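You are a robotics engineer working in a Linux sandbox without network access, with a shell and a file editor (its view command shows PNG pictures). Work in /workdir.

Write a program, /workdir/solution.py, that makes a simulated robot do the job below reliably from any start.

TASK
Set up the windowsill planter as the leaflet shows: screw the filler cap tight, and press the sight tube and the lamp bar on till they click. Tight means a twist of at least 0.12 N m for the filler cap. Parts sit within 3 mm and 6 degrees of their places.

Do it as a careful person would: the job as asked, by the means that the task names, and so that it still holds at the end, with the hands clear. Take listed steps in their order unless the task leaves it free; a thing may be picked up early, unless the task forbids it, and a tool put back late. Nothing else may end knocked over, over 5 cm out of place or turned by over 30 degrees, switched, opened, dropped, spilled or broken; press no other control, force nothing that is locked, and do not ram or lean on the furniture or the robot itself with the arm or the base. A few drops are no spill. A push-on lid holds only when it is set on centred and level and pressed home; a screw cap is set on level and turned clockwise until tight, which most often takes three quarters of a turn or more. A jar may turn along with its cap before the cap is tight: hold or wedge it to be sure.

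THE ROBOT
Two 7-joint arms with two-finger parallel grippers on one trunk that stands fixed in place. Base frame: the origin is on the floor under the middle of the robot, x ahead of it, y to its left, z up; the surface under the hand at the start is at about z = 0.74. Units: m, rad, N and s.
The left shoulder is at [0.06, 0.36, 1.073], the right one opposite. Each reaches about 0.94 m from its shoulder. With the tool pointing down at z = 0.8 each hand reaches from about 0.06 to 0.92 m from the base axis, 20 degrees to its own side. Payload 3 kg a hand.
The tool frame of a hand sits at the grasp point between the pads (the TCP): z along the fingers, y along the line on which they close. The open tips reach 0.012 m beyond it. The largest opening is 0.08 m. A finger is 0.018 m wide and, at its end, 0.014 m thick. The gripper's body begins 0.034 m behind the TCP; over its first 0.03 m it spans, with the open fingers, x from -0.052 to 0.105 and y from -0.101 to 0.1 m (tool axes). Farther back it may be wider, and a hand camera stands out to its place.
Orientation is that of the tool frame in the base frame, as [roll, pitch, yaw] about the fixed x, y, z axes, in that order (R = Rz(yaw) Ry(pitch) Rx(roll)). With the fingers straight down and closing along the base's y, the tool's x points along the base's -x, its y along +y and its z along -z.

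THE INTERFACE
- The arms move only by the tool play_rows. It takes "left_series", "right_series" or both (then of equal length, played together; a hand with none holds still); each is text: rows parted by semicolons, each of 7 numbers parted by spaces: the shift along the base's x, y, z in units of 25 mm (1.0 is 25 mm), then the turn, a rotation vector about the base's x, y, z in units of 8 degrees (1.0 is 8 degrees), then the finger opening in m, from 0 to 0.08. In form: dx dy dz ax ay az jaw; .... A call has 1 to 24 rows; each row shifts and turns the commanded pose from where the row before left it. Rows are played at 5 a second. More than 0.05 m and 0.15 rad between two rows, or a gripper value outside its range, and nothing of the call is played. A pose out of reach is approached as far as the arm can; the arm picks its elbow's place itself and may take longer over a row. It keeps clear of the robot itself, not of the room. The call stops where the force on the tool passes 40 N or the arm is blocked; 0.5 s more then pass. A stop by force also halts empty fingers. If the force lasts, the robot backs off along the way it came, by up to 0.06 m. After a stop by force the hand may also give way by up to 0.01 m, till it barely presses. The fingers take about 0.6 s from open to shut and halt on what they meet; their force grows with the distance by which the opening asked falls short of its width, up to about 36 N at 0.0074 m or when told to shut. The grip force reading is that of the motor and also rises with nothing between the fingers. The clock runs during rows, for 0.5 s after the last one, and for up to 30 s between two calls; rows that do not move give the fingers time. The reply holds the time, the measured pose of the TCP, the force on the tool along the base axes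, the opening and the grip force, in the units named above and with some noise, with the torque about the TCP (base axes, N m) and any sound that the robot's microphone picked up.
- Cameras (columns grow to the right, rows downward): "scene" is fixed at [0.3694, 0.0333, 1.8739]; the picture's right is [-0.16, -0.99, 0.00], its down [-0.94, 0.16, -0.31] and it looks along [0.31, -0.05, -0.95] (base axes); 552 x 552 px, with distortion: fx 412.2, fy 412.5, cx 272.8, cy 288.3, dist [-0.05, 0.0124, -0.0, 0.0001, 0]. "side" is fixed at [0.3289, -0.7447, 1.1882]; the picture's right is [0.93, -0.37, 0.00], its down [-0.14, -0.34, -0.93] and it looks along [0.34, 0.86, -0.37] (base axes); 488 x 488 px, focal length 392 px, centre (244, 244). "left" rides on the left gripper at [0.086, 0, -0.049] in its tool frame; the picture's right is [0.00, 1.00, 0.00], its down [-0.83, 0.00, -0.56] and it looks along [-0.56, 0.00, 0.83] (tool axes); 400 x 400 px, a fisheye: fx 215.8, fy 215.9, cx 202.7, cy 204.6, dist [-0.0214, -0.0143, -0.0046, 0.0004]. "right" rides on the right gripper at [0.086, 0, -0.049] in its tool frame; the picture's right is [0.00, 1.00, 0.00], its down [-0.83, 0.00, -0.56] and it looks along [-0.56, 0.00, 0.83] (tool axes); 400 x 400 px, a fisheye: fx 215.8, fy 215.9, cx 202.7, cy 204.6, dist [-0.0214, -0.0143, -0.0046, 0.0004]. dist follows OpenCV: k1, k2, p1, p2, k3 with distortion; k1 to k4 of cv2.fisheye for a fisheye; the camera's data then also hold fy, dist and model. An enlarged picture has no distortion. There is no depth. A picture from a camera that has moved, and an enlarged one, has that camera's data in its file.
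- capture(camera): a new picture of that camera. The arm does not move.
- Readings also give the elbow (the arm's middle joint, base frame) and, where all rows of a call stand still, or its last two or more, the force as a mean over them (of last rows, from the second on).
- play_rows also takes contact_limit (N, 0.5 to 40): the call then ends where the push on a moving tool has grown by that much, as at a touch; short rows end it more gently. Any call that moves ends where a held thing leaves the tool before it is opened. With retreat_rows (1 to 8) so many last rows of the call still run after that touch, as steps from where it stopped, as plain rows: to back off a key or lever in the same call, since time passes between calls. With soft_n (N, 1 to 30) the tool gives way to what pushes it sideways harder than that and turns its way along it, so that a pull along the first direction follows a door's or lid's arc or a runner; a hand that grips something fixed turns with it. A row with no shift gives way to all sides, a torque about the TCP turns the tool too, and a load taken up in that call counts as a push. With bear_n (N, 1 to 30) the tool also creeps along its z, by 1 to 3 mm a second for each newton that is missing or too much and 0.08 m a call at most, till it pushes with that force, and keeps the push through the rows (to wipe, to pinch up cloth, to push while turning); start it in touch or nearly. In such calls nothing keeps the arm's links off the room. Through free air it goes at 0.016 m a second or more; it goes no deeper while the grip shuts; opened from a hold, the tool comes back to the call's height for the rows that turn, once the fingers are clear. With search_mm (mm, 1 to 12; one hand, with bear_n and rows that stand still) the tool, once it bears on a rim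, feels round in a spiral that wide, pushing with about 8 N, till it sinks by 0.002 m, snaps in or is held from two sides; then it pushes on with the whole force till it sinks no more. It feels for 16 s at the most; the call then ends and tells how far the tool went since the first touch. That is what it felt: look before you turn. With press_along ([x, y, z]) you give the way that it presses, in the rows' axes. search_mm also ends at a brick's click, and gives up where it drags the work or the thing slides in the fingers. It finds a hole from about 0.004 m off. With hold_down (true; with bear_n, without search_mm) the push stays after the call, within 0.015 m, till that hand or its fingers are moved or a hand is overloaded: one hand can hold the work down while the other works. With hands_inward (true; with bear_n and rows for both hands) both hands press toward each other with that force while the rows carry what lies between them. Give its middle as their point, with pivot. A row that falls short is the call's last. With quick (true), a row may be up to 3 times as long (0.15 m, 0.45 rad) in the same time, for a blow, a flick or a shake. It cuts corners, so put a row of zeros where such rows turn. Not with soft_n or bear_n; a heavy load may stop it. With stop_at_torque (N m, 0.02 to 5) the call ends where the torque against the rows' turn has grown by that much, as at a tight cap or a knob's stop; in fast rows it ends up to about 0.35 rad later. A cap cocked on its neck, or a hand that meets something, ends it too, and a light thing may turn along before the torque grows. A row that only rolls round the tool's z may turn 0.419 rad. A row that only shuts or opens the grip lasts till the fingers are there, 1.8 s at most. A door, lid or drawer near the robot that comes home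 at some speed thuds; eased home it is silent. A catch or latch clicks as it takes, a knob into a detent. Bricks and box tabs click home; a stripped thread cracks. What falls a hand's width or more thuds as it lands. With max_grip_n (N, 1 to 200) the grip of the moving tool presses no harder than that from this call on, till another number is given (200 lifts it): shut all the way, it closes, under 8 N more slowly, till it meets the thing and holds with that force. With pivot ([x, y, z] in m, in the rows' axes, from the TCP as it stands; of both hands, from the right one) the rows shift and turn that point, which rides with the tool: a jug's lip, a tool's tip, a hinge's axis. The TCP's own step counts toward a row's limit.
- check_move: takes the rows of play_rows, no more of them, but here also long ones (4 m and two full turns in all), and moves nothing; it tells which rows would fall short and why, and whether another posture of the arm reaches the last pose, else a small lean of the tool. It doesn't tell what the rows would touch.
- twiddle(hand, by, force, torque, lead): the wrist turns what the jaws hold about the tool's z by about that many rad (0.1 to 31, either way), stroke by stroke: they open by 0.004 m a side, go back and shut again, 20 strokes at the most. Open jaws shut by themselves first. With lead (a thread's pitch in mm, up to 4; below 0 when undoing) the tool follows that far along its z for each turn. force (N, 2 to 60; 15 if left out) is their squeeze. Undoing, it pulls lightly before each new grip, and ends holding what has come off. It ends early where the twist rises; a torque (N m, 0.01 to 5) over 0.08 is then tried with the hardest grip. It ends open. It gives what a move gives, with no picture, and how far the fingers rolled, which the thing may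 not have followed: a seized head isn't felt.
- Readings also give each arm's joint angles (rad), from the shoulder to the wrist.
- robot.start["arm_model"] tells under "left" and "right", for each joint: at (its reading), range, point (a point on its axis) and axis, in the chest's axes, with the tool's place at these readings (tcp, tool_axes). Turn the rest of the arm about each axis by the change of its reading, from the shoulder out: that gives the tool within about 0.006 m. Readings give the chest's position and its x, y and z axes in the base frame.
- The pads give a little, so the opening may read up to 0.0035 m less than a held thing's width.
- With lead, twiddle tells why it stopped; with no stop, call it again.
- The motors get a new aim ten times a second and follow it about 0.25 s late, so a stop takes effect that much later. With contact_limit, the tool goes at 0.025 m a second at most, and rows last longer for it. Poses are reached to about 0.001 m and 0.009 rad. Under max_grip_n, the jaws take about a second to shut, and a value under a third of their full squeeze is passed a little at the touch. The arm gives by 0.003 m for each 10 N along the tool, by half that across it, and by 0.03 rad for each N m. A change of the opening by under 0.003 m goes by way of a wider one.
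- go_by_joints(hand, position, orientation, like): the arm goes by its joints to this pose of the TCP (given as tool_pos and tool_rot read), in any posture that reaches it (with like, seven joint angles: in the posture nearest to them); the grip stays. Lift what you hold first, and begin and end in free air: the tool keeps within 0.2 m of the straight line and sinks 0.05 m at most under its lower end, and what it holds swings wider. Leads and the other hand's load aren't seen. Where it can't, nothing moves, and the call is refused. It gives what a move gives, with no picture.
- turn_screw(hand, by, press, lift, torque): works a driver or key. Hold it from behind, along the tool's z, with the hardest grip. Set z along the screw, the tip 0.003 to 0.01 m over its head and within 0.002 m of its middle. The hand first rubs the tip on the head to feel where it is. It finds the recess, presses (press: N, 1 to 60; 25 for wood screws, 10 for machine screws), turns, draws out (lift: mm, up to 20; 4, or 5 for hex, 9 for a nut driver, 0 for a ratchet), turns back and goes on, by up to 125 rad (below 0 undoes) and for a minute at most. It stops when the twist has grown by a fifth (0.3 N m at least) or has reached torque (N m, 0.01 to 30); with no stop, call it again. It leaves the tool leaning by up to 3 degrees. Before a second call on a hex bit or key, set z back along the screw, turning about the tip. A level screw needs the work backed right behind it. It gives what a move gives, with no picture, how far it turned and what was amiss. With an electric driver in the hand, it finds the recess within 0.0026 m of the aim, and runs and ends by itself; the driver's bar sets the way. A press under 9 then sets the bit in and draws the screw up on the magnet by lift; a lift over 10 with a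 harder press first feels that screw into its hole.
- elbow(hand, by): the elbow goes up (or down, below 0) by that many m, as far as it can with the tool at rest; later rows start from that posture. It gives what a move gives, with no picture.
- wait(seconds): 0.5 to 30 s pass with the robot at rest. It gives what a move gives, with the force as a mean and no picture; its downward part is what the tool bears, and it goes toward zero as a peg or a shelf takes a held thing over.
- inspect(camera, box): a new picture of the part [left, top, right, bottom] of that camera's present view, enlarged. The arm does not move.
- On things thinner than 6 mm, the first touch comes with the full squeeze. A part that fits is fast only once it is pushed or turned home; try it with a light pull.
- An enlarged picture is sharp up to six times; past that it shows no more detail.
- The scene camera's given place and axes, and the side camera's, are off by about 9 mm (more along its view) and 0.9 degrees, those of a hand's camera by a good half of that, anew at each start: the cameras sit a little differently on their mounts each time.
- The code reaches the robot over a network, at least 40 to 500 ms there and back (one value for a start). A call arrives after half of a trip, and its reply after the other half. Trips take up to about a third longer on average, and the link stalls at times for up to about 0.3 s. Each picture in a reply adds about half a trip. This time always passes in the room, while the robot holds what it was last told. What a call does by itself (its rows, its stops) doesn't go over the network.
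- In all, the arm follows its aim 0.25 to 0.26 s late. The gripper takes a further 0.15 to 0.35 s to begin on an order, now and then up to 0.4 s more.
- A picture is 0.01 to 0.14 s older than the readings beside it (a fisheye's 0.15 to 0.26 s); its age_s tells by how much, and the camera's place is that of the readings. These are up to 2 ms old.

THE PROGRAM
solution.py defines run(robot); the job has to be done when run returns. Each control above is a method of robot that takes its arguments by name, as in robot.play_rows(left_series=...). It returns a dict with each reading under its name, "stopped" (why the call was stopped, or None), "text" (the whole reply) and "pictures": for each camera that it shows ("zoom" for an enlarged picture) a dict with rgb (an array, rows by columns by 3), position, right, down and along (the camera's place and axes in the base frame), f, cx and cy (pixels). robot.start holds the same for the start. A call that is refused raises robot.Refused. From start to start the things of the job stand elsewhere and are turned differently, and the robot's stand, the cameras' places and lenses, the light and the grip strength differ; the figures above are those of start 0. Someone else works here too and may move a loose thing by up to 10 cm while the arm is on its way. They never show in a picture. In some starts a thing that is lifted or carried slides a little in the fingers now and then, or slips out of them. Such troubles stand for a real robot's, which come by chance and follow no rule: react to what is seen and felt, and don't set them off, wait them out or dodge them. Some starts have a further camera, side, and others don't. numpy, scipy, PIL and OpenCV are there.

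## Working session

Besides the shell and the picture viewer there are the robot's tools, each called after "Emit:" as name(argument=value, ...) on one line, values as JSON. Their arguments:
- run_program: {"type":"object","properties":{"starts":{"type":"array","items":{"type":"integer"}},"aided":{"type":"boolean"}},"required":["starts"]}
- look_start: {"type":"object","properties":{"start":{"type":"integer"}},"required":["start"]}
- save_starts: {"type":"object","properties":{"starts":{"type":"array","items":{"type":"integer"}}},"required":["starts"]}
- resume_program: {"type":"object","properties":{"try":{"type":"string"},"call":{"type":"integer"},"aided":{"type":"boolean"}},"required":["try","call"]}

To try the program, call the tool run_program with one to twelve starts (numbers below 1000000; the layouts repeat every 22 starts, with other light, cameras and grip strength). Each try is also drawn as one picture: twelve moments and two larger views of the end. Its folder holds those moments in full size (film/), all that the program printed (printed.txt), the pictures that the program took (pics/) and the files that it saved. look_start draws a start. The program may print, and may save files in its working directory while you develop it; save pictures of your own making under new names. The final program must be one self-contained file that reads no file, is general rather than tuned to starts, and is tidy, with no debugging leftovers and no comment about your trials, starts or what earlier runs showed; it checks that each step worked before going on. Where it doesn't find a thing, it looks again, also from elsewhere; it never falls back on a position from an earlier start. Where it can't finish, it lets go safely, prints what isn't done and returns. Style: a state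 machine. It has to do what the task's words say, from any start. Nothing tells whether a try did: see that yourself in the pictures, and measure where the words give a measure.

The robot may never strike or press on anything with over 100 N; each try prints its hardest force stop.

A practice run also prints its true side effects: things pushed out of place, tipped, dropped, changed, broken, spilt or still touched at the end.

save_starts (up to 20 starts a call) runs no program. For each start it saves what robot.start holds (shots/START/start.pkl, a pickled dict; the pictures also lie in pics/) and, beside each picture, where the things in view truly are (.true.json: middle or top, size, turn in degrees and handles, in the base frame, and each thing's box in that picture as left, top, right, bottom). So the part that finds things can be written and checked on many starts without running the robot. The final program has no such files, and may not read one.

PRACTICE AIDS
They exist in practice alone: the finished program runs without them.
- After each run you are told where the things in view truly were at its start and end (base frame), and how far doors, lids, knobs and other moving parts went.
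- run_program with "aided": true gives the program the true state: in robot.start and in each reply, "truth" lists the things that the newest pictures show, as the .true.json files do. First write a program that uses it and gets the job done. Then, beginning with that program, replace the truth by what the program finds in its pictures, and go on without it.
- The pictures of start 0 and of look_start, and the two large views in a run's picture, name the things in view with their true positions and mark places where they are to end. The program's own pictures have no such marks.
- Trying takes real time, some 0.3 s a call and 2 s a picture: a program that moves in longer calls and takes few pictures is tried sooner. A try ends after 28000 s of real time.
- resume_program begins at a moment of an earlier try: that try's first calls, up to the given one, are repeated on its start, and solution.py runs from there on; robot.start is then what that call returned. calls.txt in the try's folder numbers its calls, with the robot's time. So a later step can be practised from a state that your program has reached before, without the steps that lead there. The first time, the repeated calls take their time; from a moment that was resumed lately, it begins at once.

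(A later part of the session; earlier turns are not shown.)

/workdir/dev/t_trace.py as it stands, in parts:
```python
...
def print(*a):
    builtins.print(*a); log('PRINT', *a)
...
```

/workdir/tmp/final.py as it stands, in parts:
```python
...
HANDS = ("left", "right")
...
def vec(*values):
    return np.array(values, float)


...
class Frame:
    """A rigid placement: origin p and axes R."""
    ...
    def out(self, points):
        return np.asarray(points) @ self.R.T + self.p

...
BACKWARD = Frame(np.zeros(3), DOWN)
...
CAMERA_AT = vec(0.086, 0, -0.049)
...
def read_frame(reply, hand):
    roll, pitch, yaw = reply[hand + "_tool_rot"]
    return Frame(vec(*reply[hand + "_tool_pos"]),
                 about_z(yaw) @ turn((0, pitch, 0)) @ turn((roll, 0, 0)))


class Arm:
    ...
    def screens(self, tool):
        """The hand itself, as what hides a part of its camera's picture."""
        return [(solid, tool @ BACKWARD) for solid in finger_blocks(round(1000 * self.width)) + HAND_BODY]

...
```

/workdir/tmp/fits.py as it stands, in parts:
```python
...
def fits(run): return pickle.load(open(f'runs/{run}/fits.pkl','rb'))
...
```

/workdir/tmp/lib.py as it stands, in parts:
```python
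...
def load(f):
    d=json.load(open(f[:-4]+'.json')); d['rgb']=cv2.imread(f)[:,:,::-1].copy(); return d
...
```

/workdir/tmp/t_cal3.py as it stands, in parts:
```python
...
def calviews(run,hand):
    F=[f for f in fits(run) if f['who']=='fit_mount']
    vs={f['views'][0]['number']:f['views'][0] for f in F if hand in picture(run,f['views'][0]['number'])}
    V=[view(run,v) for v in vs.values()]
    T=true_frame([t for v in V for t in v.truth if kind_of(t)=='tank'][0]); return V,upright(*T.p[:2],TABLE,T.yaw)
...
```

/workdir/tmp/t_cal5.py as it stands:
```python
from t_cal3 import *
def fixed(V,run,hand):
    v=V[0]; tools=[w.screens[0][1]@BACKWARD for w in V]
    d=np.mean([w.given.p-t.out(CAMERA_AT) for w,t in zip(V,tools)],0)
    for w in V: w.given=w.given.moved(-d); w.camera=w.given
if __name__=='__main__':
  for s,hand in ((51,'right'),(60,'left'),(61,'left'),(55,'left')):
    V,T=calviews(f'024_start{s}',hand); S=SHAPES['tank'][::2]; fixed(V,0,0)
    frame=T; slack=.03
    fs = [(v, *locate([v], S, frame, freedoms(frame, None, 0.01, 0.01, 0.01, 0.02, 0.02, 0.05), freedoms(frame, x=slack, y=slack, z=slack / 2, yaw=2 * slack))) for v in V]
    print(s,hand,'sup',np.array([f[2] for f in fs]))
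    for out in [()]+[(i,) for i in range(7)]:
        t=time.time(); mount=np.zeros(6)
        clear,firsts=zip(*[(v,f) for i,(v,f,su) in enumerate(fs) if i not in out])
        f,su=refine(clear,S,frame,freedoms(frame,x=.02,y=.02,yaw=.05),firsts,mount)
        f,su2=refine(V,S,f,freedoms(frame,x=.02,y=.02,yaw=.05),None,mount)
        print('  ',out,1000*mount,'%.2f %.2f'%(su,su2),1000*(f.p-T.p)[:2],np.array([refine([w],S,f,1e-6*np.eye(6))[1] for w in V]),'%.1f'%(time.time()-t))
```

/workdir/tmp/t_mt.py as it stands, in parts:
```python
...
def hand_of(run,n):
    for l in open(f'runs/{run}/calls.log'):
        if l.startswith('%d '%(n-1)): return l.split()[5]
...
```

```bash
cd /workdir; for s in 59 64 55 44; do echo == $s; grep -n "tighten" runs/024_start$s/calls.log | grep -E "rows (1[0-9]|2[0-4]|[3-9]) |snug" | grep -v "move<tighten\|travel\|settle\|bear" | awk '{printf "%s:%s(%s) ", $1,$8, $0 ~ /snug/ ? "s":"T"; match($0,/h -?[0-9.]+/); printf "%s ", substr($0,RSTART+2,RLENGTH-2); match($0,/M \[[^]]*\]/); m=substr($0,RSTART,RLENGTH); n=split(m,a,", "); printf "%s %s| ", a[3], ($0 ~ /stopped/ ? "STOP":"")} END {print ""}' | sed 's/[0-9]*:\([0-9]*\):/\1 /g' | cut -c1-900;  grep "snug" runs/024_start$s/calls.log | grep -v bear | awk '{match($0,/M \[[^]]*\]/); m=substr($0,RSTART,RLENGTH-1); n=split(m,a,", "); printf "%s ", a[3]} END {print ""}' | cut -c1-400; done; grep -h snug runs/024_*/log.txt
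cat > tmp/t_delta.py <<'E'
from t_cal6 import *
for s in (44,55,59,65):
  run=f'024_start{s}'
  for hand in HANDS:
    V,T=calviews(run,hand); D=np.array([w.given.p-(w.screens[0][1]@BACKWARD).out(CAMERA_AT) for w in V])*1000
    print(s,hand,D.mean(0),D.std(0))
for s in (1,2,3,4):
  st=pickle.load(open(f'shots/{s}/start.pkl','rb'))
  print(s,[1000*(vec(*st['pictures'][h]['position'])-read_frame(st,h).out(CAMERA_AT)) for h in HANDS])
E
cd tmp; export OMP_NUM_THREADS=1; timeout 300 python3 t_delta.py
```

```text
== 59
138 24(T) -0.12 0.02] | 139 24(T) -1.55 0.04] | 140 24(T) -2.98 0.05] | 153 24(T) -0.11 0.03] | 154 24(T) -1.54 0.04] | 155 24(T) -2.98 0.03] | 169 24(T) -0.11 0.06] | 170 24(T) -1.55 0.0] | 171 24(T) -2.98 0.01] | 185 24(T) -0.11 0.02] | 186 24(T) -1.54 0.02] | 187 24(T) -2.98 0.01] | 203 24(T) -0.09 -0.04] STOP| 
-0.05 0.07 0.0 0.14 0.14 0.12 0.14 0.14 0.15 0.16 0.14 0.17 0.16 0.16 0.16 0.18 0.02 0.12 0.19 0.17 0.18 0.18 0.22 
== 64
150 24(T) -0.14 0.04] | 151 24(T) -1.58 0.02] | 152 24(T) -3.01 0.04] | 170 24(T) -0.14 -0.03] | 171 24(T) -1.57 0.01] | 172 24(T) -3.01 0.02] | 186 24(T) -0.13 -0.02] | 187 24(T) -1.57 0.0] | 188 24(T) -3.00 0.04] | 199 24(T) -0.14 0.04] | 200 24(T) -1.57 0.01] | 201 24(T) -3.00 0.03] | 216 24(T) -0.13 0.15] | 217 24(T) -0.60 -0.03] STOP| 
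0.24 0.23 0.3 
== 55
150 24(T) -0.20 0.01] | 151 24(T) -1.64 0.04] | 152 24(T) -3.07 0.01] | 166 24(T) -0.20 0.04] | 167 24(T) -1.63 0.05] | 168 24(T) -3.07 0.01] | 182 24(T) -0.20 0.03] | 183 24(T) -1.63 0.02] | 184 24(T) -3.06 0.05] | 197 24(T) -0.20 0.04] | 198 24(T) -1.63 0.03] | 199 24(T) -3.06 0.01] | 213 24(T) -0.20 0.15] | 214 24(T) -0.56 -0.11] STOP| 
0.01 0.09 0.17 0.19 0.22 
== 44
142 24(T) -0.12 0.02] | 143 24(T) -1.55 0.04] | 144 24(T) -2.99 -0.02] | 155 24(T) -0.13 -0.02] | 156 24(T) -1.56 0.03] | 157 24(T) -3.00 0.02] | 171 24(T) -0.12 0.01] | 172 24(T) -1.56 0.02] | 173 24(T) -3.00 0.01] | 187 24(T) -0.13 -0.03] | 188 24(T) -1.56 0.02] | 189 24(T) -2.99 -0.04] | 200 24(T) -0.11 -0.07] STOP| 
0.12 0.18 0.14 0.15 0.14 0.15 0.15 0.18 0.16 0.18 0.18 0.17 0.18 0.17 0.17 0.2 0.15 0.22 0.23 
  snug True by 0.133 F [-2.1  0.6 13.7] Mz 0.23 z 0.8223
  snug True by 0.028 F [-2.1  3.2 16.4] Mz 0.25 z 0.8213
  snug True by 0.098 F [-2.4  2.6 17.1] Mz 0.19 z 0.8211
  snug True by 0.147 F [ 1.4  1.  12.7] Mz 0.18 z 0.8214
  snug True by 0.035 F [-0.9  0.2 14.9] Mz 0.22 z 0.8214
  snug True by 0.161 F [ 0.6 -1.3 14.4] Mz 0.22 z 0.8215
  snug True by 0.217 F [-0.4  0.8 12.8] Mz 0.22 z 0.8228
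  snug True by 0.021 F [-2.9  1.7 14.2] Mz 0.30 z 0.8225
  snug True by 0.147 F [-0.2 -0.2 14.7] Mz 0.23 z 0.8219
44 left [-0.11  0.05 -0.3 ] [0.17 0.1  0.22]
44 right [-1.06  0.67 -0.04] [0.12 0.17 0.1 ]
55 left [ 0.04 -0.02 -0.2 ] [0.1  0.19 0.1 ]
55 right [ 1.13  0.68 -0.08] [0.04 0.16 0.17]
59 left [ 0.04  0.16 -0.14] [0.1  0.18 0.16]
59 right [ 1.12  1.31 -2.33] [1.13 0.97 0.24]
65 left [ 0.13  0.07 -0.33] [0.16 0.14 0.1 ]
65 right [ 1.52 -0.06 -0.08] [0.16 0.12 0.14]
1 [array([-0.1 , -0.17, -0.1 ]), array([-0.6 ,  0.97, -0.2 ])]
2 [array([ 0.1 ,  0.16, -0.3 ]), array([ 1.2 ,  0.72, -0.3 ])]
3 [array([-0.  ,  0.35, -0.3 ]), array([ 0.9 , -0.67,  0.  ])]
4 [array([ 0.  , -0.48, -0.1 ]), array([-0.1 , -0.92, -0.2 ])]
```

```bash
cd /workdir/tmp; cat > t_delta.py <<'E'
from fits import *
from t_mt import hand_of
for s in (59,65,53):
  run=f'024_start{s}'; seen=set(); rows=[]
  for f in fits(run):
    for v in f['views']:
      if v['number'] in seen: continue
      seen.add(v['number'])
      if hand_of(run,v['number'])!='r': continue
      tool=Frame(*v['screens'][0][1])@BACKWARD
      rows.append((v['number'],tool.yaw,*tool.p,*1000*(vec(*v['meta']['position'])-tool.out(CAMERA_AT))))
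  rows=np.array(rows); print(s,len(rows),rows[:,-3:].mean(0),rows[:,-3:].std(0))
  if s==59: print(rows[:14])
E
export OMP_NUM_THREADS=1; timeout 300 python3 t_delta.py; cat ../runs/024_start59/pics/000_right.json | head -c 700; echo; ls ../runs/024_start59; grep -n "right" ../runs/024_start59/calls.txt | head -3 | cut -c1-300
```

```text
59 50 [ 1.59  1.51 -2.47] [0.83 0.65 0.27]
[[ 11.     0.52   0.56  -0.07   1.01   2.06   1.46  -2.47]
 [ 13.     0.08   0.57  -0.13   0.97   2.01   0.96  -2.37]
 [ 15.    -1.01   0.64  -0.02   0.89   1.55  -0.46  -2.1 ]
 [ 17.     0.66   0.41  -0.09   0.99   1.92   2.51  -2.06]
 [ 19.     0.96   0.64   0.08   0.9    1.53   2.12  -2.1 ]
 [ 21.     2.11   0.71  -0.03   0.99  -0.25   2.08  -2.4 ]
 [ 23.    -2.83   0.7    0.02   0.95  -0.97   0.51  -2.78]
 [351.     0.35   0.68  -0.25   0.9    1.73   1.09  -2.32]
 [353.     0.35   0.69  -0.25   0.84   2.1    1.04  -2.27]
 [366.     1.09   0.65   0.01   0.92   1.35   2.39  -2.63]
 [368.     1.09   0.65   0.01   0.88   1.15   2.29  -2.53]
 [377.     1.09   0.65   0.01   0.88   1.2    2.52  -2.25]
 [379.     0.18   0.37  -0.28   0.9    1.57   1.47  -2.58]
 [381.     0.18   0.37  -0.28   0.84   2.08   1.2   -2.44]]
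65 81 [ 1.47 -0.08 -0.1 ] [0.17 0.14 0.15]
53 74 [-0.9  -0.76 -0.07] [0.17 0.15 0.18]
{"position": [0.4315, -0.2161, 1.1591], "right": [0.0005, 1.0, -0.0002], "down": [0.8263, -0.0003, 0.5633], "along": [0.5633, -0.0005, -0.8263], "f": 215.8, "cx": 202.7, "cy": 204.6, "fy": 215.9, "dist": [-0.0214, -0.0143, -0.0046, 0.0004], "model": "fisheye", "age_s": 0.189}
calls.log
calls.txt
film
film.png
fits.pkl
log.txt
pics
printed.txt
solution.py
```

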